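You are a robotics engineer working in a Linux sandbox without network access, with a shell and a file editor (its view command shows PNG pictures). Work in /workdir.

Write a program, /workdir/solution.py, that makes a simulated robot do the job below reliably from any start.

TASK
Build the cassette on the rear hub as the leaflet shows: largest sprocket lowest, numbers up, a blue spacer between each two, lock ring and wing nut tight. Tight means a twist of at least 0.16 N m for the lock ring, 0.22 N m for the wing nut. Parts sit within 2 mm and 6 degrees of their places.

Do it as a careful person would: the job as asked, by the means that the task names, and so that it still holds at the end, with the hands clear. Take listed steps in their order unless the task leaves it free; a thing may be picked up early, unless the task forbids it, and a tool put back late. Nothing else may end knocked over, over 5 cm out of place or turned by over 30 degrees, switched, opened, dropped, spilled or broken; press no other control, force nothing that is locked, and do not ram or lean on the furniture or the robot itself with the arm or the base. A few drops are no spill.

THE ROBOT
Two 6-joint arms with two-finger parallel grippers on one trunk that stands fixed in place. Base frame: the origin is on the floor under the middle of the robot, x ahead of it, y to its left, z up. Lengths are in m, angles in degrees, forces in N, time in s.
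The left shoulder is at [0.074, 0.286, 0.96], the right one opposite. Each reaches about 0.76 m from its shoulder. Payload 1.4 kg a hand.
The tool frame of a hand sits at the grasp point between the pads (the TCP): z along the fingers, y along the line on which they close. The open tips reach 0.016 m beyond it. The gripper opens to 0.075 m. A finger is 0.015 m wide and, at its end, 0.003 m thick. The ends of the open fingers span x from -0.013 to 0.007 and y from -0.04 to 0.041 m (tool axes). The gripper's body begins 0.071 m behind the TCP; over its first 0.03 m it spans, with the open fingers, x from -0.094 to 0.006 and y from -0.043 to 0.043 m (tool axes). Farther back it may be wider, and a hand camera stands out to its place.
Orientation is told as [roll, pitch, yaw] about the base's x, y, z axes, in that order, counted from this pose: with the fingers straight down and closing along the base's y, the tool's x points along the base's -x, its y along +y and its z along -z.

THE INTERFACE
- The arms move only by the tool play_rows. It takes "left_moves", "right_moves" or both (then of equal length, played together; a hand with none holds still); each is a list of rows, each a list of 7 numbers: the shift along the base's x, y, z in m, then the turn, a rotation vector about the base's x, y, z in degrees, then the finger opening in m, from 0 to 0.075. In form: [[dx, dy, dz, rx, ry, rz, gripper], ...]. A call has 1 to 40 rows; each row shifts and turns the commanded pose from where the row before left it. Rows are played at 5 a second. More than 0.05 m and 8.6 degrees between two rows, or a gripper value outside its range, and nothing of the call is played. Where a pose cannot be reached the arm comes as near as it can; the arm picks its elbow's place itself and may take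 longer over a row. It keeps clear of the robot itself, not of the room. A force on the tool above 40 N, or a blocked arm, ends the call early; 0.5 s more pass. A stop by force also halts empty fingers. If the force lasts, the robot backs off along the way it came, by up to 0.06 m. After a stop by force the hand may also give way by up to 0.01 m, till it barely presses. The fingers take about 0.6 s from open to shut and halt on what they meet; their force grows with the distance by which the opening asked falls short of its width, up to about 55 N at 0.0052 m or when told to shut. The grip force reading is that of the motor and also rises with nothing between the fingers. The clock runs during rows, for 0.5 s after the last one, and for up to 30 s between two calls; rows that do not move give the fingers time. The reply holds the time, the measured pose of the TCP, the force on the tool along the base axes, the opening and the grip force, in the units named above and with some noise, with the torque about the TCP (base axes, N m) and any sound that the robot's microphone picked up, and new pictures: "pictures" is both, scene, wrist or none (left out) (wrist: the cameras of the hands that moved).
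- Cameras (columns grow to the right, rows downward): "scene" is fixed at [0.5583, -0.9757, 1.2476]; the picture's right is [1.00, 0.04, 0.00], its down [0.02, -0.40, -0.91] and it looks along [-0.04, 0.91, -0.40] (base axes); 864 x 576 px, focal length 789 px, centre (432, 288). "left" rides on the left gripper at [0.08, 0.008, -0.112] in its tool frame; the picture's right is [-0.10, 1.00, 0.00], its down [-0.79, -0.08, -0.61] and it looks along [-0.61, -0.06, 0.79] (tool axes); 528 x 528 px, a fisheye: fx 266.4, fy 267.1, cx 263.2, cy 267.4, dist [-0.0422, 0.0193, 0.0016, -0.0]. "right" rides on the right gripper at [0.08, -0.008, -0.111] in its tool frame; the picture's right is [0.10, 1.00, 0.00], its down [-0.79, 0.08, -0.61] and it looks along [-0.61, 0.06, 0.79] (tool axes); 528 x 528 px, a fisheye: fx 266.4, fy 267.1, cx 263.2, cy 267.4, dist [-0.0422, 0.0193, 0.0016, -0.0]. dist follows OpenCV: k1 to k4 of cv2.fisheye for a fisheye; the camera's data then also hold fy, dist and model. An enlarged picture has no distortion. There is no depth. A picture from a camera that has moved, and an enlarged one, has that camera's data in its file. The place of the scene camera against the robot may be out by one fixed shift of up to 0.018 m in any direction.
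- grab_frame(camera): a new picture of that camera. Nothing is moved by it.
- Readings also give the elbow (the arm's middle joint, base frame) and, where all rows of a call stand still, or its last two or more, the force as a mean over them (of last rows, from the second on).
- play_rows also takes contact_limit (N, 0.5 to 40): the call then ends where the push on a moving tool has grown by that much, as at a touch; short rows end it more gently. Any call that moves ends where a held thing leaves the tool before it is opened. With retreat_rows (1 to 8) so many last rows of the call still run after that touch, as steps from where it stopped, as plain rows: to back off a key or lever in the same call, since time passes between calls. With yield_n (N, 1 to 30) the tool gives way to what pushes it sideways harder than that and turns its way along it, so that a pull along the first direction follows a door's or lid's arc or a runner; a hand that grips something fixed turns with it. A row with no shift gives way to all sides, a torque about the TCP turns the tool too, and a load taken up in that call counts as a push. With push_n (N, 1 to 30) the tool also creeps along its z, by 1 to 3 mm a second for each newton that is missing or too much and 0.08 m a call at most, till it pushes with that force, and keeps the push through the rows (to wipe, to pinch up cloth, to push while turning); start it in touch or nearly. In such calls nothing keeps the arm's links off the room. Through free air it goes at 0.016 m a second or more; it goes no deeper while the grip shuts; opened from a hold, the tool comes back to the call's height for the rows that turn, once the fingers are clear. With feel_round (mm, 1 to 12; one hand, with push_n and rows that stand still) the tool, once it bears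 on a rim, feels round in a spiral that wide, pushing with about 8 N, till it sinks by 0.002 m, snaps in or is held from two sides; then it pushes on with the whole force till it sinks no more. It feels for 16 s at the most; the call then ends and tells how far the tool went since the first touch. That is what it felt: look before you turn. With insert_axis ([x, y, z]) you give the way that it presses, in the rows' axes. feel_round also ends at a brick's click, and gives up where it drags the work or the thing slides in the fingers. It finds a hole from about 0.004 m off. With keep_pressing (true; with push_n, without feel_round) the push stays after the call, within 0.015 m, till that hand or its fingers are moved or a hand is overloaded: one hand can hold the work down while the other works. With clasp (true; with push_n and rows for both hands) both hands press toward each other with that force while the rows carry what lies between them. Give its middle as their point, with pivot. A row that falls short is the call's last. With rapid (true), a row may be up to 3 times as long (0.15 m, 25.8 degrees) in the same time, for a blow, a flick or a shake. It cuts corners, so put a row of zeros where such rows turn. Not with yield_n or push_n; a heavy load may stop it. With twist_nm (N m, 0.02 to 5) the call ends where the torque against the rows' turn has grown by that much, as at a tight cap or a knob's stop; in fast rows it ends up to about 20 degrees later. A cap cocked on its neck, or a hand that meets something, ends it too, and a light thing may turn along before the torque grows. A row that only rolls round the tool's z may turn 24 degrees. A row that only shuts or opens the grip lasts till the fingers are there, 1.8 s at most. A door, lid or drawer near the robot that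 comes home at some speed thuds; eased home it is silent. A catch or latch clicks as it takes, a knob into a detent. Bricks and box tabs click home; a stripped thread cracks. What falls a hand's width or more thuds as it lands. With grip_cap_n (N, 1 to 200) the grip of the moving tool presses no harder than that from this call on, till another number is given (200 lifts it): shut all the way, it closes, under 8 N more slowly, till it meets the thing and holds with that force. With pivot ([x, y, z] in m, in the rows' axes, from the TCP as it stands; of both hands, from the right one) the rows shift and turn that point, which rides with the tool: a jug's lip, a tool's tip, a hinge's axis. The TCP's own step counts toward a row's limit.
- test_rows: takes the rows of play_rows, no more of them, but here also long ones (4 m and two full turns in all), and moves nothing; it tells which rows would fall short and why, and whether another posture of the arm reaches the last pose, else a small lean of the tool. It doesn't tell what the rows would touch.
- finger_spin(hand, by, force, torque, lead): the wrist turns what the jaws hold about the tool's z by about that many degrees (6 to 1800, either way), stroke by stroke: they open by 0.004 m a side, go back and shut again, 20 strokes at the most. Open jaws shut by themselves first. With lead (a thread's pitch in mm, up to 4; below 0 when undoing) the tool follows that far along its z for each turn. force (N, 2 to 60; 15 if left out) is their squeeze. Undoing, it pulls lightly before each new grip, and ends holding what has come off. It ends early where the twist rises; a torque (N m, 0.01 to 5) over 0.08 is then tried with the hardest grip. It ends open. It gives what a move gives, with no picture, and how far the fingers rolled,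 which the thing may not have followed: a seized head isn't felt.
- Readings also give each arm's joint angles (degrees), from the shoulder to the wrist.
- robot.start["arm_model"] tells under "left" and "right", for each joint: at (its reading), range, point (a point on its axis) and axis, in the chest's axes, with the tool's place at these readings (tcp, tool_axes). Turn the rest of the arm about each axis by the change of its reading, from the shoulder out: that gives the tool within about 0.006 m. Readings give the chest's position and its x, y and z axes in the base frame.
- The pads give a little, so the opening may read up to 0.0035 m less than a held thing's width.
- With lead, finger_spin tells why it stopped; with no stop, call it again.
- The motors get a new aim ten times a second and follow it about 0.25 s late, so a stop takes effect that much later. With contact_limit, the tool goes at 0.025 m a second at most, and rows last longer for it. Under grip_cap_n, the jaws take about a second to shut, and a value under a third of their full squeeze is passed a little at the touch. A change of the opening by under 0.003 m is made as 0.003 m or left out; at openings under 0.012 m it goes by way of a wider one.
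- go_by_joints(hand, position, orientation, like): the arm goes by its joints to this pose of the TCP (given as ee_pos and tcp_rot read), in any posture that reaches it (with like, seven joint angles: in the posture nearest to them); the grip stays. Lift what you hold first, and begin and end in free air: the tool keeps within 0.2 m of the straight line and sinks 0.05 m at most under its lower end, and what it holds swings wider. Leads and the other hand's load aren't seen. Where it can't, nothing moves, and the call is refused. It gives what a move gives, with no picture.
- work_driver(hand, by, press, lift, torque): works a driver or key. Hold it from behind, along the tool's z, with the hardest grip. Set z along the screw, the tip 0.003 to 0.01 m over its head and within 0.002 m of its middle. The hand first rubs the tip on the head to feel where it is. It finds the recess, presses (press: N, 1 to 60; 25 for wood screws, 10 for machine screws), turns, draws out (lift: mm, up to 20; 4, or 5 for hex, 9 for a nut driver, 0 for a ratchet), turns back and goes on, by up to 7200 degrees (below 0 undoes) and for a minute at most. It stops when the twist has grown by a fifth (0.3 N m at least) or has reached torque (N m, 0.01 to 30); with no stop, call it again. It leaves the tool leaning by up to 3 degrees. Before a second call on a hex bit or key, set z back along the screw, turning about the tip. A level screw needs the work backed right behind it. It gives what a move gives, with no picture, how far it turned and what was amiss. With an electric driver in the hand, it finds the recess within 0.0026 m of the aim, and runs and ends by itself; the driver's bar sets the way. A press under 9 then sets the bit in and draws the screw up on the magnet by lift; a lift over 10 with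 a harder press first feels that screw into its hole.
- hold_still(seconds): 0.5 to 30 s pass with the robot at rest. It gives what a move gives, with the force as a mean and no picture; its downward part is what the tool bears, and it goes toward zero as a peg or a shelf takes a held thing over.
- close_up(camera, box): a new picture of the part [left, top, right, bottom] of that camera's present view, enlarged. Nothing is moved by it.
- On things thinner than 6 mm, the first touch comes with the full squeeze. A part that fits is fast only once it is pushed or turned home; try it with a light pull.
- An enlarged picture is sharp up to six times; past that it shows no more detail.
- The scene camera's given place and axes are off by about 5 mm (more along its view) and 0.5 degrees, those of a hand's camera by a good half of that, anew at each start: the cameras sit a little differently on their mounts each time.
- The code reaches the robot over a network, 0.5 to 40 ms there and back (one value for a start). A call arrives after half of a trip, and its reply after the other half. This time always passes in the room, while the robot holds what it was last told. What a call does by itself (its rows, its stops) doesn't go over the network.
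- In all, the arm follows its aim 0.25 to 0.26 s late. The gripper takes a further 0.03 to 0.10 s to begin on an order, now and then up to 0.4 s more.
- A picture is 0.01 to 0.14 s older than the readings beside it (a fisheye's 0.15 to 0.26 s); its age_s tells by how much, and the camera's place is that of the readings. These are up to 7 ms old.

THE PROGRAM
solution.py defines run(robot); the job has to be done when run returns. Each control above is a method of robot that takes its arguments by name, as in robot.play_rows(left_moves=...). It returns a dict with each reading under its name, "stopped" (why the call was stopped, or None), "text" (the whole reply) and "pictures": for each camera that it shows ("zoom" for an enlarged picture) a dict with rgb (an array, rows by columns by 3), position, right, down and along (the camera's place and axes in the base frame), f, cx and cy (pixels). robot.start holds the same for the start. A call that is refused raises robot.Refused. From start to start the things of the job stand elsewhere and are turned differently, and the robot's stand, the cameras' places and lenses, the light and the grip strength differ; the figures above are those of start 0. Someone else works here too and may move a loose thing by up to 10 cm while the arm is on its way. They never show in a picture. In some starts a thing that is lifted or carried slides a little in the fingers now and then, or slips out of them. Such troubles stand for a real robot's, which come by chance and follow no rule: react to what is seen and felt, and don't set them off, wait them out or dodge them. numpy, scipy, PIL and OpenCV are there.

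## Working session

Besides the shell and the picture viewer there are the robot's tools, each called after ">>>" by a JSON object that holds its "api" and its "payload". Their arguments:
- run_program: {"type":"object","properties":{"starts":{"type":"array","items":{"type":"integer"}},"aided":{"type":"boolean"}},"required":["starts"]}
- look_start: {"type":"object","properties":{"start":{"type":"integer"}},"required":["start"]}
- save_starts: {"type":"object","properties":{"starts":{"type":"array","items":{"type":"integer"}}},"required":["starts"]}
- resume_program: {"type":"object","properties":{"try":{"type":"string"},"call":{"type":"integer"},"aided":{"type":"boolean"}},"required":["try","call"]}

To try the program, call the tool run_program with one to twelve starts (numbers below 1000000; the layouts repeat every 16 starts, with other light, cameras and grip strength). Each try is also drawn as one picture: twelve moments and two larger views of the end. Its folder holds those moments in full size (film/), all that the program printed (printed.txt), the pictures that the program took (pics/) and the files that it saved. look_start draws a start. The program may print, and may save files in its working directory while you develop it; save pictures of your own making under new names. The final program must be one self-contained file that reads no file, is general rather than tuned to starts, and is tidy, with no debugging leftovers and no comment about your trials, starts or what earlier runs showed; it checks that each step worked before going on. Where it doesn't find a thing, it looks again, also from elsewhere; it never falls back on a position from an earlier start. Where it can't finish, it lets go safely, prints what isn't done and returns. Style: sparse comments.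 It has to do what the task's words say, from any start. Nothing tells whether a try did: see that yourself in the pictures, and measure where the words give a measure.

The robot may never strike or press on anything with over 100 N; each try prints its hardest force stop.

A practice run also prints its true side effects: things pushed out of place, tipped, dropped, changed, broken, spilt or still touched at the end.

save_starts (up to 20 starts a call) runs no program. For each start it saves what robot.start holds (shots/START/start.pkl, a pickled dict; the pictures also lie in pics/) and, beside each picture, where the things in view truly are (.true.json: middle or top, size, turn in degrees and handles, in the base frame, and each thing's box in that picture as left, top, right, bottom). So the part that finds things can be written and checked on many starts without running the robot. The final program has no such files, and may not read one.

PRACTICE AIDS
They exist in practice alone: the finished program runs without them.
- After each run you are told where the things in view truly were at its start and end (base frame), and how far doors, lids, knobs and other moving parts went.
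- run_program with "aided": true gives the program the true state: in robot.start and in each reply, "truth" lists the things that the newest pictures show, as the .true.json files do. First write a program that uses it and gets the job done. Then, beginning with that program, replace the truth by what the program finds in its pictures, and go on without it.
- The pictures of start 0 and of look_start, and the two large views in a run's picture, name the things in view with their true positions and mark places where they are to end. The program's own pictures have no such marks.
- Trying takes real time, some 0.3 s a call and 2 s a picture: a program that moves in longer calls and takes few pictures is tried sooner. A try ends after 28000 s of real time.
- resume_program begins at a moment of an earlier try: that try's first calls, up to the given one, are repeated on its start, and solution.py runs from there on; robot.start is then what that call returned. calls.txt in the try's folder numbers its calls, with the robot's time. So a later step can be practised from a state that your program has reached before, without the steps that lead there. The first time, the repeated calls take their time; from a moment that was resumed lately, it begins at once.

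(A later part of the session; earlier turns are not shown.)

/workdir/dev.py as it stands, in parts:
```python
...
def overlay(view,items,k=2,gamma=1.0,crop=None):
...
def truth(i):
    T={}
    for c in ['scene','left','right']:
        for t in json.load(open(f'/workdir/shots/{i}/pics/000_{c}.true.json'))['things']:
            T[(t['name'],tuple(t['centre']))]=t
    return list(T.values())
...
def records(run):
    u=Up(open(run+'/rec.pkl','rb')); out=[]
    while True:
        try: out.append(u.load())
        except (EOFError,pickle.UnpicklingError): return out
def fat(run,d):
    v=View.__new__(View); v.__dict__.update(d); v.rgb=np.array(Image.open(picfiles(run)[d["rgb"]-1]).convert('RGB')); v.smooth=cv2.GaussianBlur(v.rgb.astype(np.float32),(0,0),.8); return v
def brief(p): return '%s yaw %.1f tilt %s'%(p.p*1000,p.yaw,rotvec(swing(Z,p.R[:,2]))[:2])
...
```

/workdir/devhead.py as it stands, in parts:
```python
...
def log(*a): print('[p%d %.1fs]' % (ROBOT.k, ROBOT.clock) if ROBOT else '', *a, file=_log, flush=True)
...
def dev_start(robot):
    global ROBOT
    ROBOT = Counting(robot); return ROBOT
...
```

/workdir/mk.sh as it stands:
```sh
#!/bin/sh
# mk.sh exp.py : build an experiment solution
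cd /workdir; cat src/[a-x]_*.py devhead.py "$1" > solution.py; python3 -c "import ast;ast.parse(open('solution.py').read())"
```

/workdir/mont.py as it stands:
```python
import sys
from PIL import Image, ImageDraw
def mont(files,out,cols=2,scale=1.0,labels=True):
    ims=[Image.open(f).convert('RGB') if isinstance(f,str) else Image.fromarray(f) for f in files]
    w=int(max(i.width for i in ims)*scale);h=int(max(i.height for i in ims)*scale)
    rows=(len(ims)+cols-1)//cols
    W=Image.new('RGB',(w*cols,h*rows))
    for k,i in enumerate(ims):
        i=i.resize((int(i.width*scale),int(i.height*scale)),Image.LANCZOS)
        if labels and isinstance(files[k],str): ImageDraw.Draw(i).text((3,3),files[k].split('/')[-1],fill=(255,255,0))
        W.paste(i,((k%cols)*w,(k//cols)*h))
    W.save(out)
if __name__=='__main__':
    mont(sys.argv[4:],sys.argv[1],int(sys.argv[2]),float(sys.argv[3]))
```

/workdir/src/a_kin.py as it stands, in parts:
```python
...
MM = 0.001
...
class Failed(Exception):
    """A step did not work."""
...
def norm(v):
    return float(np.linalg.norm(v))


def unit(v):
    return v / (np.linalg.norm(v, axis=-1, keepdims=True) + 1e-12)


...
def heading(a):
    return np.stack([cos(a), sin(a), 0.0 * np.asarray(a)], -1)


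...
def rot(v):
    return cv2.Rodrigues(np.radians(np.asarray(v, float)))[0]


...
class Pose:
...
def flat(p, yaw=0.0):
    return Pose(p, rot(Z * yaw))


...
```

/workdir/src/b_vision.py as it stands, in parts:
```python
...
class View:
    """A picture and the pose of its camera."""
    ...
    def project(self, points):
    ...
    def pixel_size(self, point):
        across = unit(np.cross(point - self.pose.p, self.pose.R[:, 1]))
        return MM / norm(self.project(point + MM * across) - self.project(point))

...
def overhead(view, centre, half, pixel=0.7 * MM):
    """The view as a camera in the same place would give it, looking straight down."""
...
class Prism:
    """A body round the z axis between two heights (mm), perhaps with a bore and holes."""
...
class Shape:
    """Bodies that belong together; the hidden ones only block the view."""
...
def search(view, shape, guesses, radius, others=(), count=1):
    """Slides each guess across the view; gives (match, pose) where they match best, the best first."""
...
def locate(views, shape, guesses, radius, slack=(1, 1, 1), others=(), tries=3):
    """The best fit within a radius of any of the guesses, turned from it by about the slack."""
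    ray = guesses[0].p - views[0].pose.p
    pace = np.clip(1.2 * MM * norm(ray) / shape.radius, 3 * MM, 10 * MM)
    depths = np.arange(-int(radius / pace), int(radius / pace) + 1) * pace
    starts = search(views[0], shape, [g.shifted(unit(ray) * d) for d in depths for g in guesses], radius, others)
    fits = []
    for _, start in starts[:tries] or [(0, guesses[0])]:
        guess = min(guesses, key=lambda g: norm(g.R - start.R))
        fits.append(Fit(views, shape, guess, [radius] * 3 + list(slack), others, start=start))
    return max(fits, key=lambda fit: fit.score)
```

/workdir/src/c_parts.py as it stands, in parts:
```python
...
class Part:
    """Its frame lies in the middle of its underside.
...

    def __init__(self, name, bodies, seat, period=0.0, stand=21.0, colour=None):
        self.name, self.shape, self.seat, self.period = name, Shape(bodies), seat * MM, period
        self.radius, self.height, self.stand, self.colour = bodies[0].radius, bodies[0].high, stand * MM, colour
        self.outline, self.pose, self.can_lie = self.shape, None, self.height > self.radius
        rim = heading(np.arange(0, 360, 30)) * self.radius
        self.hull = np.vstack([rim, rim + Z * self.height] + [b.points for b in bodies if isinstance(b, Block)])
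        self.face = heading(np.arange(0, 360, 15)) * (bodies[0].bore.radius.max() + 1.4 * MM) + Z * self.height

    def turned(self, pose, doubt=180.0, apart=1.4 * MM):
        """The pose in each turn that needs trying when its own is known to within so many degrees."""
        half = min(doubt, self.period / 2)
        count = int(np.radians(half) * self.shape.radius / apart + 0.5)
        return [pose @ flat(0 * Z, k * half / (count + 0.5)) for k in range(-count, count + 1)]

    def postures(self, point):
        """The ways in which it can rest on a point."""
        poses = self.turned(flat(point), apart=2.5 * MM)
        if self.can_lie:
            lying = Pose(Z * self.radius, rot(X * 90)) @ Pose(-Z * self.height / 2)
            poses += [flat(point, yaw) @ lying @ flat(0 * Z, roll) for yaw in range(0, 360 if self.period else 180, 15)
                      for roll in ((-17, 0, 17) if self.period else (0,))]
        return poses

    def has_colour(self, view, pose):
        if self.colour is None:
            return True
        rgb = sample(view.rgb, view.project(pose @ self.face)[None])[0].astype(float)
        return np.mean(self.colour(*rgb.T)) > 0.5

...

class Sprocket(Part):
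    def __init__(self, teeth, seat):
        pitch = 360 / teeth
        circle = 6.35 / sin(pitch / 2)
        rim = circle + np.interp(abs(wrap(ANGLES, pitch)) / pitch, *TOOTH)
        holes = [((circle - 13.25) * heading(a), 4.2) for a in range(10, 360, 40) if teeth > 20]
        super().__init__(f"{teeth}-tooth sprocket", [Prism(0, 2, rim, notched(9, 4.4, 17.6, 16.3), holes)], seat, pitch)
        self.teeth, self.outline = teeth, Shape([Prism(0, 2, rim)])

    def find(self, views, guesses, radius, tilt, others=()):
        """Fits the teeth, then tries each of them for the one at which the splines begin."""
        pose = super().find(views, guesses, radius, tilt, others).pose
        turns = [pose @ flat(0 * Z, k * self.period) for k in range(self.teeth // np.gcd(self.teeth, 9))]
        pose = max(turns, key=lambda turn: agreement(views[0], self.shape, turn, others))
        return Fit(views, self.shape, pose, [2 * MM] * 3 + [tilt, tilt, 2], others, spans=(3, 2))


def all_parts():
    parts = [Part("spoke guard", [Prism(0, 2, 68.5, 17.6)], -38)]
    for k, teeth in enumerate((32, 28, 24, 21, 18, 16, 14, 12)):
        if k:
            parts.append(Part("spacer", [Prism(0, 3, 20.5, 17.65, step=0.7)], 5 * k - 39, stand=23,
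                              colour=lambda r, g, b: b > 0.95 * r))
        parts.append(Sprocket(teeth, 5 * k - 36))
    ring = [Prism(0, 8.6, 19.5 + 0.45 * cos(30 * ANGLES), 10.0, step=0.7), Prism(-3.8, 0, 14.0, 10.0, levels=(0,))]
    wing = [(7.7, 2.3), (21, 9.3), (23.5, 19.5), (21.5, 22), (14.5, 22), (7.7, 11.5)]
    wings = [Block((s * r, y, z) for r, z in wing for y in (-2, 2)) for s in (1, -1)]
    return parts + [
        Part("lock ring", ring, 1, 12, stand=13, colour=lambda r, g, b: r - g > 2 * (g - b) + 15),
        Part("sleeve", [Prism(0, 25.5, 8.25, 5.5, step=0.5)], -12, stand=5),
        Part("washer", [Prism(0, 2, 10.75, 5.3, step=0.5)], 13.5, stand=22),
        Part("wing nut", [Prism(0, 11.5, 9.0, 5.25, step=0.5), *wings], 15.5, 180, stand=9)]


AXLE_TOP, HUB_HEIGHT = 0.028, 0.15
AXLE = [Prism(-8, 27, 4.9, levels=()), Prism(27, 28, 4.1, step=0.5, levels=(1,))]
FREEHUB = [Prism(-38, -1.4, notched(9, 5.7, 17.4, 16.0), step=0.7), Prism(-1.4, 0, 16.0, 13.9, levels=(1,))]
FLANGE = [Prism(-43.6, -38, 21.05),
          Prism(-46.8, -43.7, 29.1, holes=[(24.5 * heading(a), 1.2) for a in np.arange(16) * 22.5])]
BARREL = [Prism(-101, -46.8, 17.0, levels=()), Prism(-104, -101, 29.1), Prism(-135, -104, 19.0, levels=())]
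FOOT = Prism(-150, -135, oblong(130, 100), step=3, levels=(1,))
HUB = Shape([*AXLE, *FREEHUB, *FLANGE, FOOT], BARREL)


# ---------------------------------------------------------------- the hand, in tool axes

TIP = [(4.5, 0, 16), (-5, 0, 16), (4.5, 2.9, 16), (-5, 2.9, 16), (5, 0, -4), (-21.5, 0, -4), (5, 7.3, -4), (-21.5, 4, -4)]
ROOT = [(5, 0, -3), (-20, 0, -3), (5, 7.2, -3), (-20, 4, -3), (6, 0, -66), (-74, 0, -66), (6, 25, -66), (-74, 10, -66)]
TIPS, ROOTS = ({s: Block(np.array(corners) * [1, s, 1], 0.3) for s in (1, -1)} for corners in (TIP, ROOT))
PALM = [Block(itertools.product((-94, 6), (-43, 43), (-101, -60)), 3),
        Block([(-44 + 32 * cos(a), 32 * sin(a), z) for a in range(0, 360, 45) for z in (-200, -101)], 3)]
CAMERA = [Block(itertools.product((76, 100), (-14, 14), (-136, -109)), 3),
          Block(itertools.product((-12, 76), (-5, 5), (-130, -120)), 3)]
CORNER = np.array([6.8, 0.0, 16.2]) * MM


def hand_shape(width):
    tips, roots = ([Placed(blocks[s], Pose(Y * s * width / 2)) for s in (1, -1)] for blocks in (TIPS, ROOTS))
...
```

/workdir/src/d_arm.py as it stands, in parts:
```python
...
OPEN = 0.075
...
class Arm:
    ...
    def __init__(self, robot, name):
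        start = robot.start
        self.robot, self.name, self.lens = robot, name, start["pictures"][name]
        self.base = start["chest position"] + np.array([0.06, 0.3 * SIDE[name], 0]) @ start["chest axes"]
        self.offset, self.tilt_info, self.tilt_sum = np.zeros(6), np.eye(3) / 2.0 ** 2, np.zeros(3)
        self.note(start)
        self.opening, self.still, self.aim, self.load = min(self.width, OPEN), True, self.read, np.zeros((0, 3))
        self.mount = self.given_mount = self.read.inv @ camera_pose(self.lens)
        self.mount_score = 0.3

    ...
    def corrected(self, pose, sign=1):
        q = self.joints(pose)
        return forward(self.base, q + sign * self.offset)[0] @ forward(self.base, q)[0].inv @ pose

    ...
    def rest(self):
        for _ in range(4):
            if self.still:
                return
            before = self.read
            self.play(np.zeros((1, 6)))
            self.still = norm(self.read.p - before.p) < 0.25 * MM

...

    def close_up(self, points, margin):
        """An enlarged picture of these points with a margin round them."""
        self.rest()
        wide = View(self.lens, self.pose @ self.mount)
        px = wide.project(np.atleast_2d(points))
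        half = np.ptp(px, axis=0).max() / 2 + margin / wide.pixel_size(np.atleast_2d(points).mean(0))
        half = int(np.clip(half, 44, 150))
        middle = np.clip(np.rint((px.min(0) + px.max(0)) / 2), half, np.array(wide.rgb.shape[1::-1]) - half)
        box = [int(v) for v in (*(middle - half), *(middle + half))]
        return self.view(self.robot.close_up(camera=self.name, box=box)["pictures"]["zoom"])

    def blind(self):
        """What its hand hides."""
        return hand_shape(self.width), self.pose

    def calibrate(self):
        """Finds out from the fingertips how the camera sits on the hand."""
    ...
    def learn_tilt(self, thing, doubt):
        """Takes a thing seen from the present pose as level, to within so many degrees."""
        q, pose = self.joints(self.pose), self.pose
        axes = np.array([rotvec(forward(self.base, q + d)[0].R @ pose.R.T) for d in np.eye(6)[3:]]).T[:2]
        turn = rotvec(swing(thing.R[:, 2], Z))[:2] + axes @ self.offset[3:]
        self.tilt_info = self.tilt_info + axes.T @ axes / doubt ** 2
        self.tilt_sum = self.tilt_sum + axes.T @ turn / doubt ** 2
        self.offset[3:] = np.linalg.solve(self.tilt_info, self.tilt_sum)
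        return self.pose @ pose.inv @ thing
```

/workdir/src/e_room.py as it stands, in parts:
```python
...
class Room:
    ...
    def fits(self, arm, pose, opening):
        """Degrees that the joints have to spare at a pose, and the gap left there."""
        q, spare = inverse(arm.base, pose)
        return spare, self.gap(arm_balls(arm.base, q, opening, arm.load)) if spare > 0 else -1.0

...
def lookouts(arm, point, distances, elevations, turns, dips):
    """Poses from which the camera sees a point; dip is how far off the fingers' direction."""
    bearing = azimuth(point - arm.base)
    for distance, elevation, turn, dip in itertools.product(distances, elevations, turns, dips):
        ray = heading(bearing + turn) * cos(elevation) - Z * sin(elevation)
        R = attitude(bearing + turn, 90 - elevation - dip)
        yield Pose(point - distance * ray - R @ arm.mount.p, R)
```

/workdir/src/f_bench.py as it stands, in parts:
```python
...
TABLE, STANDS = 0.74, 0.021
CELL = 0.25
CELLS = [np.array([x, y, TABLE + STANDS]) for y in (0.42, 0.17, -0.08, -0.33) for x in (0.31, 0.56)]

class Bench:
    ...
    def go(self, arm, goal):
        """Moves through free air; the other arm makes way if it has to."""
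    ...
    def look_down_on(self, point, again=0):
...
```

View /tmp/m.png

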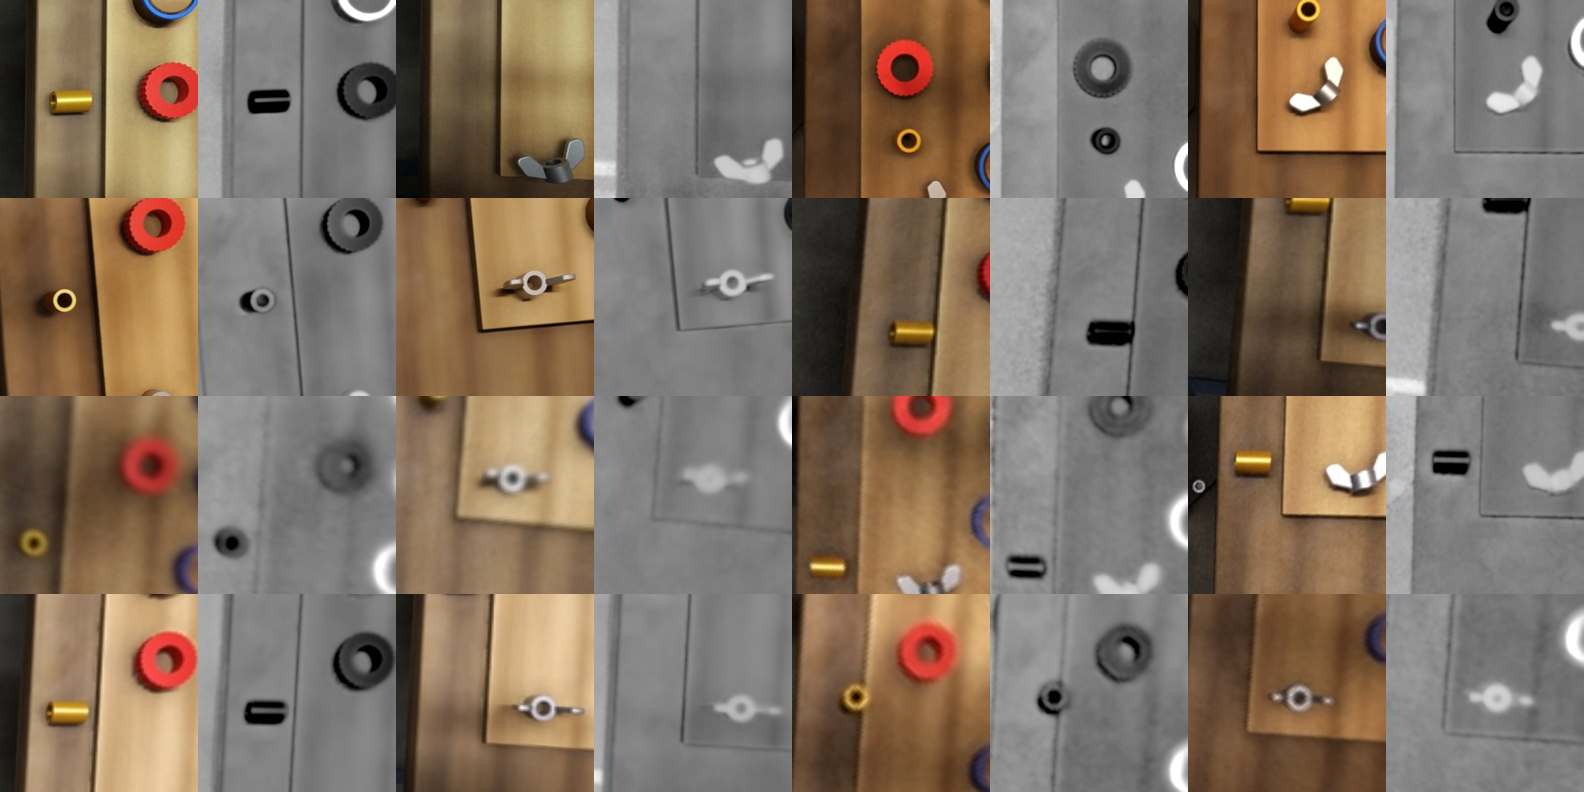

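```bash
cd /workdir && python3 - <<'E'
s=open('src/c_parts.py').read()
a=s.index('    def postures(');b=s.index('    def has_colour')
s=s[:a]+'''    def spots(self, view, point, count):
        """Where it may lie round a point of an overhead view: (match, guesses)."""
        guesses = self.turned(flat(point), apart=2.5 * MM)
        return [(match, self.turned(pose)) for match, pose in search(view, self.outline, guesses, 0.075, count=count)
                if match > self.likely and self.has_colour(view, pose)]

'''+s[b:]
s=s.replace('''    def __init__(self, name, bodies, seat, period=0.0, stand=21.0, colour=None):''','''    likely = 0.36

    def __init__(self, name, bodies, seat, period=0.0, stand=21.0, colour=None):''')
s=s.replace("self.outline, self.pose, self.can_lie = self.shape, None, self.height > self.radius","self.outline, self.pose = self.shape, None")
s=s.replace('''class Sprocket(Part):
''','''class Sprocket(Part):
    likely = 0.24

''')
s=s.replace('''def all_parts():''','''class Tall(Part):
    """A part that may have fallen over. tone: 1 if it is bluer than the wood, -1 if yellower."""

    def __init__(self, name, bodies, seat, period, stand, tone):
        super().__init__(name, bodies, seat, period, stand)
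        self.tone = tone

    def postures(self, point):
        middle = Pose(-Z * (self.hull[:, 2].max() / 2))
        tips = [(45, 0), (68, 0), (90, 0), (90, 17), (90, -17), (112, 0)] if self.period else [(90, 0)]
        return self.turned(flat(point) @ middle, apart=2.5 * MM) + [
            flat(point, yaw) @ Pose(R=rot(X * tip) @ rot(Z * roll)) @ middle
            for tip, roll in tips for yaw in range(0, 360 if self.period else 180, 15)]

    def spots(self, view, point, count):
        red, green, blue = (cv2.GaussianBlur(view.smooth, (0, 0), 1) + 8).transpose(2, 0, 1)
        tone = np.clip(128 + 100 * np.log(2 * blue / (red + green)), 0, 255).astype(np.uint8)
        odd = (tone.astype(int) - cv2.medianBlur(tone, 71)) * self.tone > 15
        odd = cv2.morphologyEx(odd.astype(np.uint8), cv2.MORPH_OPEN, np.ones((3, 3)))
        _, _, boxes, middles = cv2.connectedComponentsWithStats(cv2.dilate(odd, np.ones((5, 5))))
        size, found = view.pixel_size(point), []
        for box, middle in zip(boxes[1:], middles[1:]):
            off = (middle - view.project(point)) * [size, -size]
            fill = box[4] * size ** 2 / (self.shape.radius * 2 * self.hull[:, 2].max())
            if abs(off).max() < 0.075 and 0.2 < fill < 2 and box[2:4].max() * size < 2 * self.shape.radius + 0.025:
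                found.append((0.2 - abs(off).max(), self.postures(point + np.r_[off, 0.01])))
        return found

    def find(self, views, guesses, radius, tilt, others=()):
        slack = (12, 12, 12 if self.period else 0.01)
        return locate(views, self.shape, guesses, radius, slack, others, tries=6)


def all_parts():''')
s=s.replace('''Part("sleeve", [Prism(0, 25.5, 8.25, 5.5, step=0.5)], -12, stand=5)''','''Tall("sleeve", [Prism(0, 25.5, 8.25, 5.5, step=0.5)], -12, 0, stand=3, tone=-1)''')
s=s.replace('''Part("wing nut", [Prism(0, 11.5, 9.0, 5.25, step=0.5), *wings], 15.5, 180, stand=9)''','''Tall("wing nut", [Prism(0, 11.5, 9.0, 5.25, step=0.5), *wings], 15.5, 180, stand=9, tone=1)''')
s=s.replace('''        self.face = ''','''        self.middle = Z * self.hull[:, 2].max() / 2
        self.face = ''')
s=s.replace("middle = Pose(-Z * (self.hull[:, 2].max() / 2))","middle = Pose(-self.middle)")
s=s.replace('''HUB = Shape([*AXLE, *FREEHUB, *FLANGE, FOOT], BARREL)
''','''HUB = Shape([*AXLE, *FREEHUB, *FLANGE, FOOT], BARREL)


def green_feet(view, point):
    """Green oblongs in an overhead view that may be the hub's foot: (misfit, pose of the hub)."""
    red, green, blue = view.smooth.transpose(2, 0, 1)
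    mask = ((green > 1.12 * red + 2) & (green > blue)).astype(np.uint8)
    size, found = view.pixel_size(point), []
    for outline in cv2.findContours(mask, cv2.RETR_EXTERNAL, cv2.CHAIN_APPROX_SIMPLE)[0]:
        middle, sides, angle = cv2.minAreaRect(outline)
        misfit = norm(np.sort(sides) * size - [0.10, 0.13])
        if misfit < 0.05:
            at = point + np.r_[(middle - view.project(point)) * [size, -size], -FOOT.high]
            found.append((misfit, flat(at, 90 * (sides[0] < sides[1]) - angle)))
    return found
''')
open('src/c_parts.py','w').write(s)

s=open('src/b_vision.py').read()
s=s.replace('''        across = unit(np.cross(point - self.pose.p, self.pose.R[:, 1]))
''','''        across = self.pose.R[:, 0] if self.dist is None else unit(np.cross(point - self.pose.p, self.pose.R[:, 1]))
''')
s=s.replace('''    depths = np.arange(-int(radius / pace), int(radius / pace) + 1) * pace
''','''    pace = max(pace, len(guesses) * radius / 60)
    depths = np.arange(-int(radius / pace), int(radius / pace) + 1) * pace
''')
s=s.replace("pace = np.clip(1.2 * MM * norm(ray) / shape.radius, 3 * MM, 10 * MM)\n    pace = max(pace, len(guesses) * radius / 60)","pace = max(np.clip(1.2 * MM * norm(ray) / shape.radius, 3 * MM, 10 * MM), len(guesses) * radius / 60)")
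open('src/b_vision.py','w').write(s)

s=open('src/d_arm.py').read()
a=s.index('    def close_up(');b=s.index('    def blind(')
s=s[:a]+'''    def close_up(self, points, margin):
        """An enlarged picture of these points with a margin round them."""
        self.rest()
        wide, points = View(self.lens, self.pose @ self.mount), np.atleast_2d(points)
        px, middle = wide.project(points), (points.min(0) + points.max(0)) / 2
        half = max(44, np.ptp(px, axis=0).max() / 2 + margin / wide.pixel_size(middle))
        half = int(np.clip(half * (unit(middle - wide.pose.p) @ wide.pose.R[:, 2]), 25, 130))
        middle = np.clip(np.rint((px.min(0) + px.max(0)) / 2), half, np.array(wide.rgb.shape[1::-1]) - half)
        box = [int(v) for v in (*(middle - half), *(middle + half))]
        return self.view(self.robot.close_up(camera=self.name, box=box)["pictures"]["zoom"])

'''+s[b:]
s=s.replace('''        self.tilt_info = self.tilt_info + axes.T @ axes / doubt ** 2
        self.tilt_sum = self.tilt_sum + axes.T @ turn / doubt ** 2
        self.offset[3:] = np.linalg.solve(self.tilt_info, self.tilt_sum)
''','''        self.tilt_info = 0.85 * self.tilt_info + axes.T @ axes / doubt ** 2
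        self.tilt_sum = 0.85 * self.tilt_sum + axes.T @ turn / doubt ** 2
        self.offset[3:] = np.linalg.solve(self.tilt_info + np.eye(3) / 2.0 ** 2, self.tilt_sum)
''').replace("np.zeros(6), np.eye(3) / 2.0 ** 2, np.zeros(3)","np.zeros(6), np.zeros((3, 3)), np.zeros(3)")
open('src/d_arm.py','w').write(s)

s=open('src/f_bench.py').read()
s=s.replace('''CELL = 0.25
''','''CELL, GOOD = 0.25, 0.5
RING = heading(np.arange(0, 360, 45))
''')
s+='''
    def taken(self, part, pose):
        return any(norm((other.pose @ other.middle - pose @ part.middle)[:2]) < 0.7 * (other.radius + part.radius)
                   for other in self.parts if other.pose is not None)

    def scan(self, cell, wanted, again):
        """Looks over a cell for the wanted parts; gives the places where the hub may stand."""
        arm = self.look_down_on(cell, again)
        if arm is None:
            return []
        if arm.mount_score < 0.55:
            arm.calibrate()
        kinds, spots, feet, seen = [part.name for part in wanted], [], [], []
        for dx, dy in itertools.product((-CELL / 4, CELL / 4), repeat=2):
            point = np.array([cell[0] + dx, cell[1] + dy, self.table])
            view = overhead(arm.close_up(point + 0.02 * Z + 0.125 * RING, 0), point + 0.015 * Z, 0.15)
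            feet += green_feet(view, point + 0.015 * Z)
            for part in {part.name: part for part in wanted}.values():
                for stand in [part.stand] + [3 * MM] * (again > 0 and part.stand > 10 * MM):
                    spots += [(*spot, part) for spot in part.spots(view, point + stand * Z, kinds.count(part.name))]
        missed, read, pose = [], arm.read, arm.pose
        for _, guesses, kind in sorted(spots, key=lambda spot: -spot[0]):
            part, at = next((p for p in wanted if p.name == kind.name and p.pose is None), None), guesses[0] @ kind.middle
            if part is None or self.taken(part, guesses[0]) or any(k is kind and norm(p - at) < 0.015 for k, p in missed):
                continue
            view = arm.close_up(at, part.shape.radius + 0.018)
            fit = part.find([view], guesses, 0.018, 3, [arm.blind()])
            if fit.score > GOOD and part.has_colour(view, fit.pose):
                part.pose = fit.pose
                seen.append((part, arm.pose.inv @ fit.pose))
            else:
                missed.append((kind, at))
        for part, held in seen:
            if part.height < 5 * MM and part.pose.tilt < 6:
                arm.learn_tilt(arm.pose @ held, 0.04 / part.radius)
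        for part, held in seen:
            part.pose = arm.pose @ held
        return [(misfit, arm.corrected(read) @ pose.inv @ foot) for misfit, foot in feet]

    def survey(self, near=None):
        """Finds the hub and each part whose place is not known, going over the bench up to three times."""
        for again in range(3):
            feet = []
            for cell in CELLS if near is None else sorted(CELLS, key=lambda cell: norm(cell - near)):
                wanted = [part for part in self.parts if part.pose is None]
                if wanted or self.hub is None and not any(misfit < 0.012 for misfit, _ in feet):
                    feet += self.scan(cell, wanted, again)
            for _, guess in sorted(feet, key=lambda foot: foot[0])[:4]:
                if self.hub is None:
                    self.find_hub(guess)
            lost = [part.name for part in self.parts if part.pose is None] + ["hub"] * (self.hub is None)
            if not lost:
                return
        raise Failed("cannot find the " + ", ".join(lost))

    def hub_views(self, hub):
        eye = self.arms["left"]
        return [eye.close_up(hub @ np.array([[0, 0, AXLE_TOP], [0, 0, -0.045]]), 0.03),
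                eye.close_up(hub @ (0.08 * RING + FOOT.high * Z), 0.01)]

    def find_hub(self, guess):
        eye = self.arms["left"]
        room = self.room(eye, alone=True)
        for pose in lookouts(eye, guess.p - 0.04 * Z, (0.3, 0.34, 0.38), (45, 40, 35), (0, 25, -25), [12]):
            spare, gap = room.fits(eye, pose, OPEN)
            if spare > 6 and gap > 0.015:
                self.go(eye, pose)
                views, blind = self.hub_views(guess), [eye.blind()]
                foot = locate(views[1:], Shape([FOOT], BARREL), [guess.turned(Z * d) for d in range(-6, 7, 2)],
                              0.025, (1, 1, 3), blind).pose
                fit = locate(views, HUB, [foot, foot @ flat(0 * Z, 180)], 0.012, (3, 3, 2), blind, tries=4)
                if fit.score > 0.4:
                    self.hub = eye.learn_tilt(fit.pose, 0.3)
                return
'''
open('src/f_bench.py','w').write(s)
E
cat >> devhead.py <<'E'
def state(b):
    for p in b.parts: log('   ', p.name, brief(p.pose) if p.pose is not None else None)
    log('    hub', brief(b.hub) if b.hub is not None else None, [a.offset[3:] for a in b.arms.values()])
E
cat > exp/e6.py <<'E'
def run(robot):
    robot=dev_start(robot); b=Bench(robot); t=time.process_time()
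    try: b.survey()
    except Exception: log(traceback.format_exc())
    state(b); log('cpu',time.process_time()-t)
E
cat > show.py <<'E'
"""show.py run [sel] : list locate records; with indices draws overlays to /tmp/m.png"""
from dev import *
run=sys.argv[1]; R=[r for r in records(run) if r['tag']=='locate']
def others(r): return r['k'].get('others',r['a'][2] if len(r['a'])>2 else ())
sel=[]
for a in sys.argv[2:]:
    if a[0]=='p': lo,hi=(a[1:].split(':')*2)[:2]; sel+=[k for k,r in enumerate(R) if int(lo)<=r['views'][0]['rgb']<=int(hi)]
    elif ':' in a: sel+=list(range(len(R)))[slice(*[int(x) if x else None for x in a.split(':')])]
    elif a[0]=='<': sel+=[k for k,r in enumerate(R) if r['score']<float(a[1:])]
    else: sel.append(int(a)%len(R))
for k in sel or range(len(R)):
    r=R[k]; print(k,'p%d'%r['views'][0]['rgb'],r['where'],'r%.0f'%(r['shape'].radius*1e3),'%.2f'%r['score'],brief(r['pose']))
if sel and not os.environ.get('NOPIC'):
    ims=[]; S=int(os.environ.get('S',400))
    for k in sel:
        r=R[k]
        for d in r['views']:
            im=cv2.resize(overlay(fat(run,d),[(r['shape'],r['pose'],others(r))],2,.7,S if os.environ.get('CROP') else None),(S,S),interpolation=cv2.INTER_AREA); cv2.putText(im,'%d p%d %.2f'%(k,d['rgb'],r['score']),(4,16),0,.55,(255,255,0),2); ims.append(im)
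    mont(ims,'/tmp/m.png',min(len(ims),1600//S),1)
E
./mk.sh exp/e6.py; cat > /tmp/f.py <<'E'
from dev import *
parts=all_parts()
for st in (0,8,6):
    run=f'runs/015_start{st}'; out=[]
    for r in records(run):
        v,c=fat(run,r['view']),r['cell']; pt=np.array([*c[:2],.74]); o=overhead(v,pt+.015*Z,.15)
        for m,p in green_feet(o,pt+.015*Z): out.append('foot %.3f %s %.0f'%(m,p.p[:2].round(3)*1000,p.yaw))
        for p in parts[-3::2]:
            for m,g in p.spots(o,pt+p.stand*Z,1): out.append('%s %s'%(p.name[:2],((g[0]@p.middle)[:2]*1000).astype(int)))
    print(st,sorted(out))
E
python3 - < /tmp/f.py
```

```text
0 ['foot 0.006 [549.   8.] 0', 'foot 0.012 [576.   7.] 0', 'foot 0.022 [570.  14.] -90', 'foot 0.023 [570.  14.] -90', 'foot 0.036 [578. -25.] 0', 'foot 0.043 [551. -25.] 0', 'sl [ 173 -246]', 'sl [ 309 -191]', 'sl [ 310 -160]', 'sl [ 314 -196]', 'sl [ 342 -270]', 'sl [ 367 -300]', 'sl [ 398 -199]', 'sl [ 441 -112]', 'sl [ 473 -332]', 'sl [ 477 -177]', 'sl [ 539 -200]', 'sl [ 541 -114]', 'sl [ 546 -224]', 'sl [ 548 -385]', 'sl [ 549 -225]', 'sl [ 620 -160]', 'sl [ 629 -350]', 'sl [ 634 -285]', 'sl [ 646 -100]', 'sl [ 666 -162]', 'sl [ 689 -109]', 'sl [ 695 -416]', 'sl [ 697 -130]', 'sl [278  33]', 'sl [290 461]', 'sl [305  61]', 'sl [305  93]', 'sl [308 387]', 'sl [366 -81]', 'sl [472 179]', 'sl [473 153]', 'sl [490 134]', 'sl [546 375]', 'sl [547 167]', 'sl [547 315]', 'sl [548 315]', 'sl [550 -51]', 'sl [558 346]', 'sl [559 -51]', 'sl [589  47]', 'sl [613 167]', 'sl [615 169]', 'sl [617 154]', 'sl [622 142]', 'sl [648  44]', 'sl [664 381]', 'sl [666 241]', 'sl [667 552]', 'sl [669 -97]', 'sl [692 303]', 'wi [ 273 -422]', 'wi [ 406 -420]', 'wi [ 410 -166]', 'wi [ 414 -264]', 'wi [ 440 -424]', 'wi [ 455 -111]', 'wi [ 475 -340]', 'wi [ 475 -340]', 'wi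 [ 480 -187]', 'wi [ 483 -194]', 'wi [ 490 -267]', 'wi [ 548 -384]', 'wi [ 548 -384]', 'wi [ 561 -205]', 'wi [ 562 -205]', 'wi [ 562 -294]', 'wi [ 562 -294]', 'wi [ 563 -209]', 'wi [ 563 -210]', 'wi [279 450]', 'wi [293 490]', 'wi [394 -97]', 'wi [457 167]', 'wi [466 298]', 'wi [467 385]', 'wi [470 200]', 'wi [473 134]', 'wi [518  40]', 'wi [524 -44]', 'wi [539 203]', 'wi [541 136]', 'wi [546 300]', 'wi [547 385]', 'wi [550 306]', 'wi [612  37]', 'wi [623 -43]', 'wi [638 321]', 'wi [638 368]', 'wi [670 295]', 'wi [678 304]', 'wi [679 393]', 'wi [680 346]']
8 ['foot 0.002 [440. 150.] -87', 'foot 0.019 [433. 149.] 82', 'foot 0.043 [451. 156.] -87', 'sl [ 207 -464]', 'sl [ 284 -171]', 'sl [ 340 -205]', 'sl [ 426 -228]', 'sl [ 426 -233]', 'sl [ 561 -271]', 'sl [ 564 -249]', 'sl [ 565 -253]', 'sl [ 567 -202]', 'sl [ 568 -202]', 'sl [200 291]', 'sl [207 -17]', 'sl [294 516]', 'sl [297 485]', 'sl [298 485]', 'sl [310 542]', 'sl [311 542]', 'sl [316 341]', 'sl [316 342]', 'sl [319 316]', 'sl [320 463]', 'sl [320 464]', 'sl [321  13]', 'sl [327  41]', 'sl [330 363]', 'sl [332  10]', 'sl [338 300]', 'sl [340 551]', 'sl [351 462]', 'sl [354 370]', 'sl [363 298]', 'sl [368 539]', 'sl [376 480]', 'sl [383 313]', 'sl [383 511]', 'sl [388 338]', 'sl [421 -61]', 'sl [445 -48]', 'sl [479 133]', 'sl [488 303]', 'sl [489  36]', 'sl [495 161]', 'sl [496 159]', 'sl [497 -18]', 'sl [525 302]', 'sl [527  32]', 'sl [530  50]', 'sl [533 -11]', 'sl [534  50]', 'sl [557 380]', 'sl [561  19]', 'sl [565 312]', 'sl [574 348]', 'sl [694 201]', 'wi [ 186 -130]', 'wi [ 280 -116]', 'wi [ 296 -231]', 'wi [ 359 -191]', 'wi [ 359 -194]', 'wi [ 373 -117]', 'wi [ 426 -229]', 'wi [ 429 -237]', 'wi [ 438 -142]', 'wi [ 444 -143]', 'wi [ 636 -384]', 'wi [ 651 -329]', 'wi [ 651 -329]', 'wi [ 688 -436]', 'wi [271  38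]', 'wi [288 -28]', 'wi [298 464]', 'wi [298 464]', 'wi [301 545]', 'wi [302 545]', 'wi [330 447]', 'wi [338  30]', 'wi [364 -43]', 'wi [371 540]', 'wi [375 472]', 'wi [392 221]', 'wi [397 105]', 'wi [438 -58]', 'wi [444 -59]', 'wi [454 525]', 'wi [460 479]', 'wi [462 304]', 'wi [467 380]', 'wi [469 299]', 'wi [481 209]', 'wi [489 552]', 'wi [496 507]', 'wi [501  91]', 'wi [502 461]', 'wi [532 534]', 'wi [538 489]', 'wi [544 299]', 'wi [548 303]', 'wi [563 297]', 'wi [566 383]', 'wi [673 201]']
6 ['foot 0.004 [580. 142.] -18', 'foot 0.011 [583. 142.] -18', 'foot 0.012 [583. 142.] -18', 'foot 0.040 [576. 126.] -18', 'sl [ 316 -458]', 'sl [ 318 -459]', 'sl [ 349 -143]', 'sl [ 385 -187]', 'sl [ 399 -234]', 'sl [ 427 -250]', 'sl [ 431 -230]', 'sl [ 436 -105]', 'sl [ 463 -208]', 'sl [ 495 -187]', 'sl [ 542 -249]', 'sl [ 546 -216]', 'sl [ 558 -141]', 'sl [ 559 -137]', 'sl [ 584 -121]', 'sl [ 636 -243]', 'sl [ 642 -107]', 'sl [ 650 -182]', 'sl [ 659 -246]', 'sl [ 664 -125]', 'sl [300 162]', 'sl [303 371]', 'sl [308 527]', 'sl [363 460]', 'sl [375 557]', 'sl [383 317]', 'sl [386 343]', 'sl [388  48]', 'sl [392 274]', 'sl [397 296]', 'sl [401 -21]', 'sl [401 289]', 'sl [403 489]', 'sl [403 543]', 'sl [404 268]', 'sl [405 360]', 'sl [407 520]', 'sl [412 378]', 'sl [417 266]', 'sl [421 288]', 'sl [421 462]', 'sl [422 442]', 'sl [426 281]', 'sl [431 362]', 'sl [431 541]', 'sl [442 458]', 'sl [444 307]', 'sl [445 298]', 'sl [447 327]', 'sl [454 548]', 'sl [460  35]', 'sl [471 470]', 'sl [479 -59]', 'sl [479 530]', 'sl [486 499]', 'sl [487 -33]', 'sl [509  23]', 'sl [509  36]', 'sl [522   6]', 'sl [531 297]', 'sl [536 206]', 'sl [536 334]', 'sl [543  34]', 'sl [551   3]', 'sl [557 -64]', 'sl [558 -64]', 'sl [561 269]', 'sl [565 360]', 'sl [572 -39]', 'sl [579 524]', 'sl [597 258]', 'sl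 [603 361]', 'sl [608 -43]', 'sl [611 436]', 'sl [613 246]', 'sl [621 534]', 'sl [626 135]', 'sl [629  22]', 'sl [632 273]', 'sl [633 338]', 'sl [642 -72]', 'sl [642 301]', 'sl [644   6]', 'sl [644 439]', 'sl [650 306]', 'sl [657 459]', 'sl [657 502]', 'sl [666   5]', 'sl [667 121]', 'sl [677 155]', 'sl [687  80]', 'sl [689  38]', 'wi [ 277 -370]', 'wi [ 414 -227]', 'wi [ 500 -190]', 'wi [ 507 -115]', 'wi [ 550 -224]', 'wi [ 550 -225]', 'wi [ 580 -135]', 'wi [376  35]', 'wi [399 462]', 'wi [401 532]', 'wi [414 243]', 'wi [416  -7]', 'wi [421 -85]', 'wi [428  46]', 'wi [434  48]', 'wi [443 300]', 'wi [460  31]', 'wi [476 465]', 'wi [478 541]', 'wi [491 -42]', 'wi [495 508]', 'wi [513 117]', 'wi [537 358]', 'wi [542 266]', 'wi [543 199]', 'wi [549 264]', 'wi [559 464]', 'wi [560 460]', 'wi [563 499]', 'wi [566 506]', 'wi [572 -50]', 'wi [581  46]', 'wi [596 432]', 'wi [638 234]', 'wi [660 168]', 'wi [666  78]', 'wi [687 139]', 'wi [691  37]']
```

```bash
cd /workdir && python3 - <<'E'
s=open('src/c_parts.py').read()
s=s.replace('''        tone = np.clip(128 + 100 * np.log(2 * blue / (red + green)), 0, 255).astype(np.uint8)
        odd = (tone.astype(int) - cv2.medianBlur(tone, 71)) * self.tone > 15
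        odd = cv2.morphologyEx(odd.astype(np.uint8), cv2.MORPH_OPEN, np.ones((3, 3)))
''','''        tone = np.log(2 * blue / (red + green))
        wood = tone[(red > green) & (tone < -0.25)]
        odd = (tone - np.median(np.r_[wood, 0])) * self.tone > 0.22
        odd = cv2.morphologyEx(odd.astype(np.uint8), cv2.MORPH_OPEN, np.ones((4, 4)))
''')
s=s.replace("0.2 < fill < 2 and","0.25 < fill < 2 and")
open('src/c_parts.py','w').write(s)
s=open('src/f_bench.py').read()
s=s.replace('''        return any(norm((other.pose @ other.middle - pose @ part.middle)[:2]) < 0.7 * (other.radius + part.radius)
                   for other in self.parts if other.pose is not None)''','''        return any(norm((other.pose @ other.middle - pose @ part.middle)[:2]) < other.radius + part.radius / 2 + 5 * MM
                   for other in self.parts if other.pose is not None)''')
open('src/f_bench.py','w').write(s)
E
cat > /tmp/f.py <<'E'
from dev import *
parts=all_parts()
for st in (0,8,6):
    run=f'runs/015_start{st}'; out=[]; T=[t for t in truth(st) if 'hub' not in t['name']]
    for r in records(run):
        v,c=fat(run,r['view']),r['cell']; pt=np.array([*c[:2],.74]); o=overhead(v,pt+.015*Z,.15)
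        for p in parts[-3::2]:
            for m,g in p.spots(o,pt+p.stand*Z,1):
                q=(g[0]@p.middle)[:2]; near=any(norm(q-t['centre'][:2])<t['size'][0]/2+.025 for t in T)
                out.append('%s%s%d,%d'%('*' if near else '',p.name[:2],*(q*1000)))
    print(st,' '.join(sorted(out)))
E
python3 - < /tmp/f.py
```

```text
0 *sl398,-200 *sl436,406 *sl441,-112 *sl495,251 *sl548,-226 *wi411,-166 *wi456,-112 *wi475,-340 *wi475,-340 *wi480,-187 *wi483,-195 *wi490,-268 *wi562,-206 *wi562,-206 *wi562,-295 *wi563,-210 *wi563,-294 *wi564,-210 sl342,-271 sl437,409 sl459,258 wi394,-97 wi407,-420 wi547,-384 wi548,-384
8 *sl327,41 *sl422,-64 *wi289,-28 *wi339,29 *wi359,-191 *wi360,-195 *wi365,-44 *wi373,-118 *wi438,-143 *wi439,-59 *wi444,-144 *wi444,-59 sl284,-172 wi272,38 wi296,-231 wi426,-230 wi429,-237
6 *sl402,-22 *sl452,6 *sl557,-64 *sl557,-65 *sl558,-138 *sl559,-142 *sl626,-4 *sl643,437 *sl649,-119 *sl649,-184 *sl655,462 *sl657,513 *wi417,-8 *wi459,27 *wi491,48 *wi492,-43 *wi500,-190 *wi507,-115 *wi573,-51 *wi580,43 *wi581,-135 sl350,-143 sl354,389 sl388,48 sl390,-450 sl435,-105 sl505,203 sl535,204 wi263,-169 wi265,136 wi393,57 wi415,-228 wi550,-225 wi550,-225
```

```bash
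cd /workdir && python3 - <<'E'
s=open('src/f_bench.py').read()
s=s.replace('''                foot = locate(views[1:], Shape([FOOT], BARREL), [guess.turned(Z * d) for d in range(-6, 7, 2)],
                              0.025, (1, 1, 3), blind).pose
''','''                turns = [guess.turned(Z * (quarter + turn)) for quarter in (0, 90) for turn in range(-9, 10, 3)]
                foot = locate(views[1:], Shape([FOOT], BARREL), turns, 0.03, (1, 1, 3), blind, tries=5).pose
''')
open('src/f_bench.py','w').write(s)
s=open('src/c_parts.py').read()
s=s.replace("flat(at, 90 * (sides[0] < sides[1]) - angle)","flat(at, -angle)")
open('src/c_parts.py','w').write(s)
E
./mk.sh exp/e6.py
```

```text
(no output)
```

>>> {"api": "run_program", "payload": {"starts": [0,5], "aided": true}}

```text
start 0: the program ran to its end; ended at 121 s after 187 calls; force stops 0; side effects: none; picture: runs/016_start0/film.png
truly, at the start (base frame, m): rear hub middle [0.544, 0.0, 0.829], turned -90.0 degrees; spoke guard middle [0.65, 0.346, 0.762], turned -88.0 degrees; thirty-two tooth sprocket middle [0.655, 0.186, 0.762], turned -88.0 degrees; spacer middle [0.535, -0.211, 0.764], turned -90.0 degrees; twenty-eight tooth sprocket middle [0.49, 0.346, 0.762], turned -88.0 degrees; spacer middle [0.535, -0.291, 0.764], turned -90.0 degrees; twenty-four tooth sprocket middle [0.489, 0.181, 0.762], turned -88.0 degrees; spacer middle [0.435, -0.126, 0.764], turned -90.0 degrees; twenty-one tooth sprocket middle [0.618, -0.137, 0.762], turned -90.0 degrees; spacer middle [0.46, -0.196, 0.764], turned -90.0 degrees; eighteen tooth sprocket middle [0.622, -0.367, 0.762], turned -90.0 degrees; spacer middle [0.468, -0.266, 0.764], turned -90.0 degrees; sixteen tooth sprocket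 middle [0.625, -0.255, 0.762], turned -90.0 degrees; spacer middle [0.455, -0.336, 0.764], turned -90.0 degrees; fourteen tooth sprocket middle [0.512, -0.127, 0.762], turned -90.0 degrees; spacer middle [0.388, -0.181, 0.764], turned -90.0 degrees
truly, at the end (base frame, m): rear hub middle [0.544, 0.0, 0.829], turned -90.0 degrees; spoke guard middle [0.65, 0.346, 0.762], turned -88.0 degrees; thirty-two tooth sprocket middle [0.655, 0.186, 0.762], turned -88.0 degrees; spacer middle [0.535, -0.211, 0.764], turned -90.0 degrees; twenty-eight tooth sprocket middle [0.49, 0.346, 0.762], turned -88.0 degrees; spacer middle [0.535, -0.291, 0.764], turned -90.0 degrees; twenty-four tooth sprocket middle [0.489, 0.181, 0.762], turned -88.0 degrees; spacer middle [0.435, -0.126, 0.764], turned -90.0 degrees; twenty-one tooth sprocket middle [0.618, -0.137, 0.762], turned -90.0 degrees; spacer middle [0.46, -0.196, 0.764], turned -90.0 degrees; eighteen tooth sprocket middle [0.622, -0.367, 0.762], turned -90.0 degrees; spacer middle [0.468, -0.266, 0.764], turned -90.0 degrees; sixteen tooth sprocket middle [0.625, -0.255, 0.762], turned -90.0 degrees; spacer middle [0.455, -0.336, 0.764], turned -90.0 degrees; fourteen tooth sprocket middle [0.512, -0.127, 0.762], turned -90.0 degrees; spacer middle [0.388, -0.181, 0.764], turned -90.0 degrees

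start 5: the program ran to its end; ended at 44 s after 73 calls; force stops 0; side effects: none; picture: runs/016_start5/film.png
truly, at the start (base frame, m): rear hub middle [0.438, 0.152, 0.829], turned -88.0 degrees; spoke guard middle [0.568, 0.498, 0.762], turned -90.0 degrees; thirty-two tooth sprocket middle [0.569, 0.338, 0.762], turned -90.0 degrees; spacer middle [0.435, -0.061, 0.764], turned -90.0 degrees; twenty-eight tooth sprocket middle [0.41, 0.503, 0.762], turned -90.0 degrees; spacer middle [0.435, -0.141, 0.764], turned -90.0 degrees; twenty-four tooth sprocket middle [0.403, 0.338, 0.762], turned -90.0 degrees; spacer middle [0.335, 0.024, 0.764], turned -90.0 degrees; twenty-one tooth sprocket middle [0.518, 0.013, 0.762], turned -90.0 degrees; spacer middle [0.36, -0.046, 0.764], turned -90.0 degrees; eighteen tooth sprocket middle [0.522, -0.217, 0.762], turned -90.0 degrees; spacer middle [0.368, -0.116, 0.764], turned -90.0 degrees; sixteen tooth sprocket middle [0.525, -0.105, 0.762], turned -90.0 degrees; spacer middle [0.355, -0.186, 0.764], turned -90.0 degrees; fourteen tooth sprocket middle [0.412, 0.023, 0.762], turned -90.0 degrees; spacer middle [0.288, -0.031, 0.764], turned -90.0 degrees
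truly, at the end (base frame, m): rear hub middle [0.438, 0.152, 0.829], turned -88.0 degrees; spoke guard middle [0.568, 0.498, 0.762], turned -90.0 degrees; thirty-two tooth sprocket middle [0.569, 0.338, 0.762], turned -90.0 degrees; spacer middle [0.435, -0.061, 0.764], turned -90.0 degrees; twenty-eight tooth sprocket middle [0.41, 0.503, 0.762], turned -90.0 degrees; spacer middle [0.435, -0.141, 0.764], turned -90.0 degrees; twenty-four tooth sprocket middle [0.403, 0.338, 0.762], turned -90.0 degrees; spacer middle [0.335, 0.024, 0.764], turned -90.0 degrees; twenty-one tooth sprocket middle [0.518, 0.013, 0.762], turned -90.0 degrees; spacer middle [0.36, -0.046, 0.764], turned -90.0 degrees; eighteen tooth sprocket middle [0.522, -0.217, 0.762], turned -90.0 degrees; spacer middle [0.368, -0.116, 0.764], turned -90.0 degrees; sixteen tooth sprocket middle [0.525, -0.105, 0.762], turned -90.0 degrees; spacer middle [0.355, -0.186, 0.764], turned -90.0 degrees; fourteen tooth sprocket middle [0.412, 0.023, 0.762], turned -90.0 degrees; spacer middle [0.288, -0.031, 0.764], turned -90.0 degrees
```

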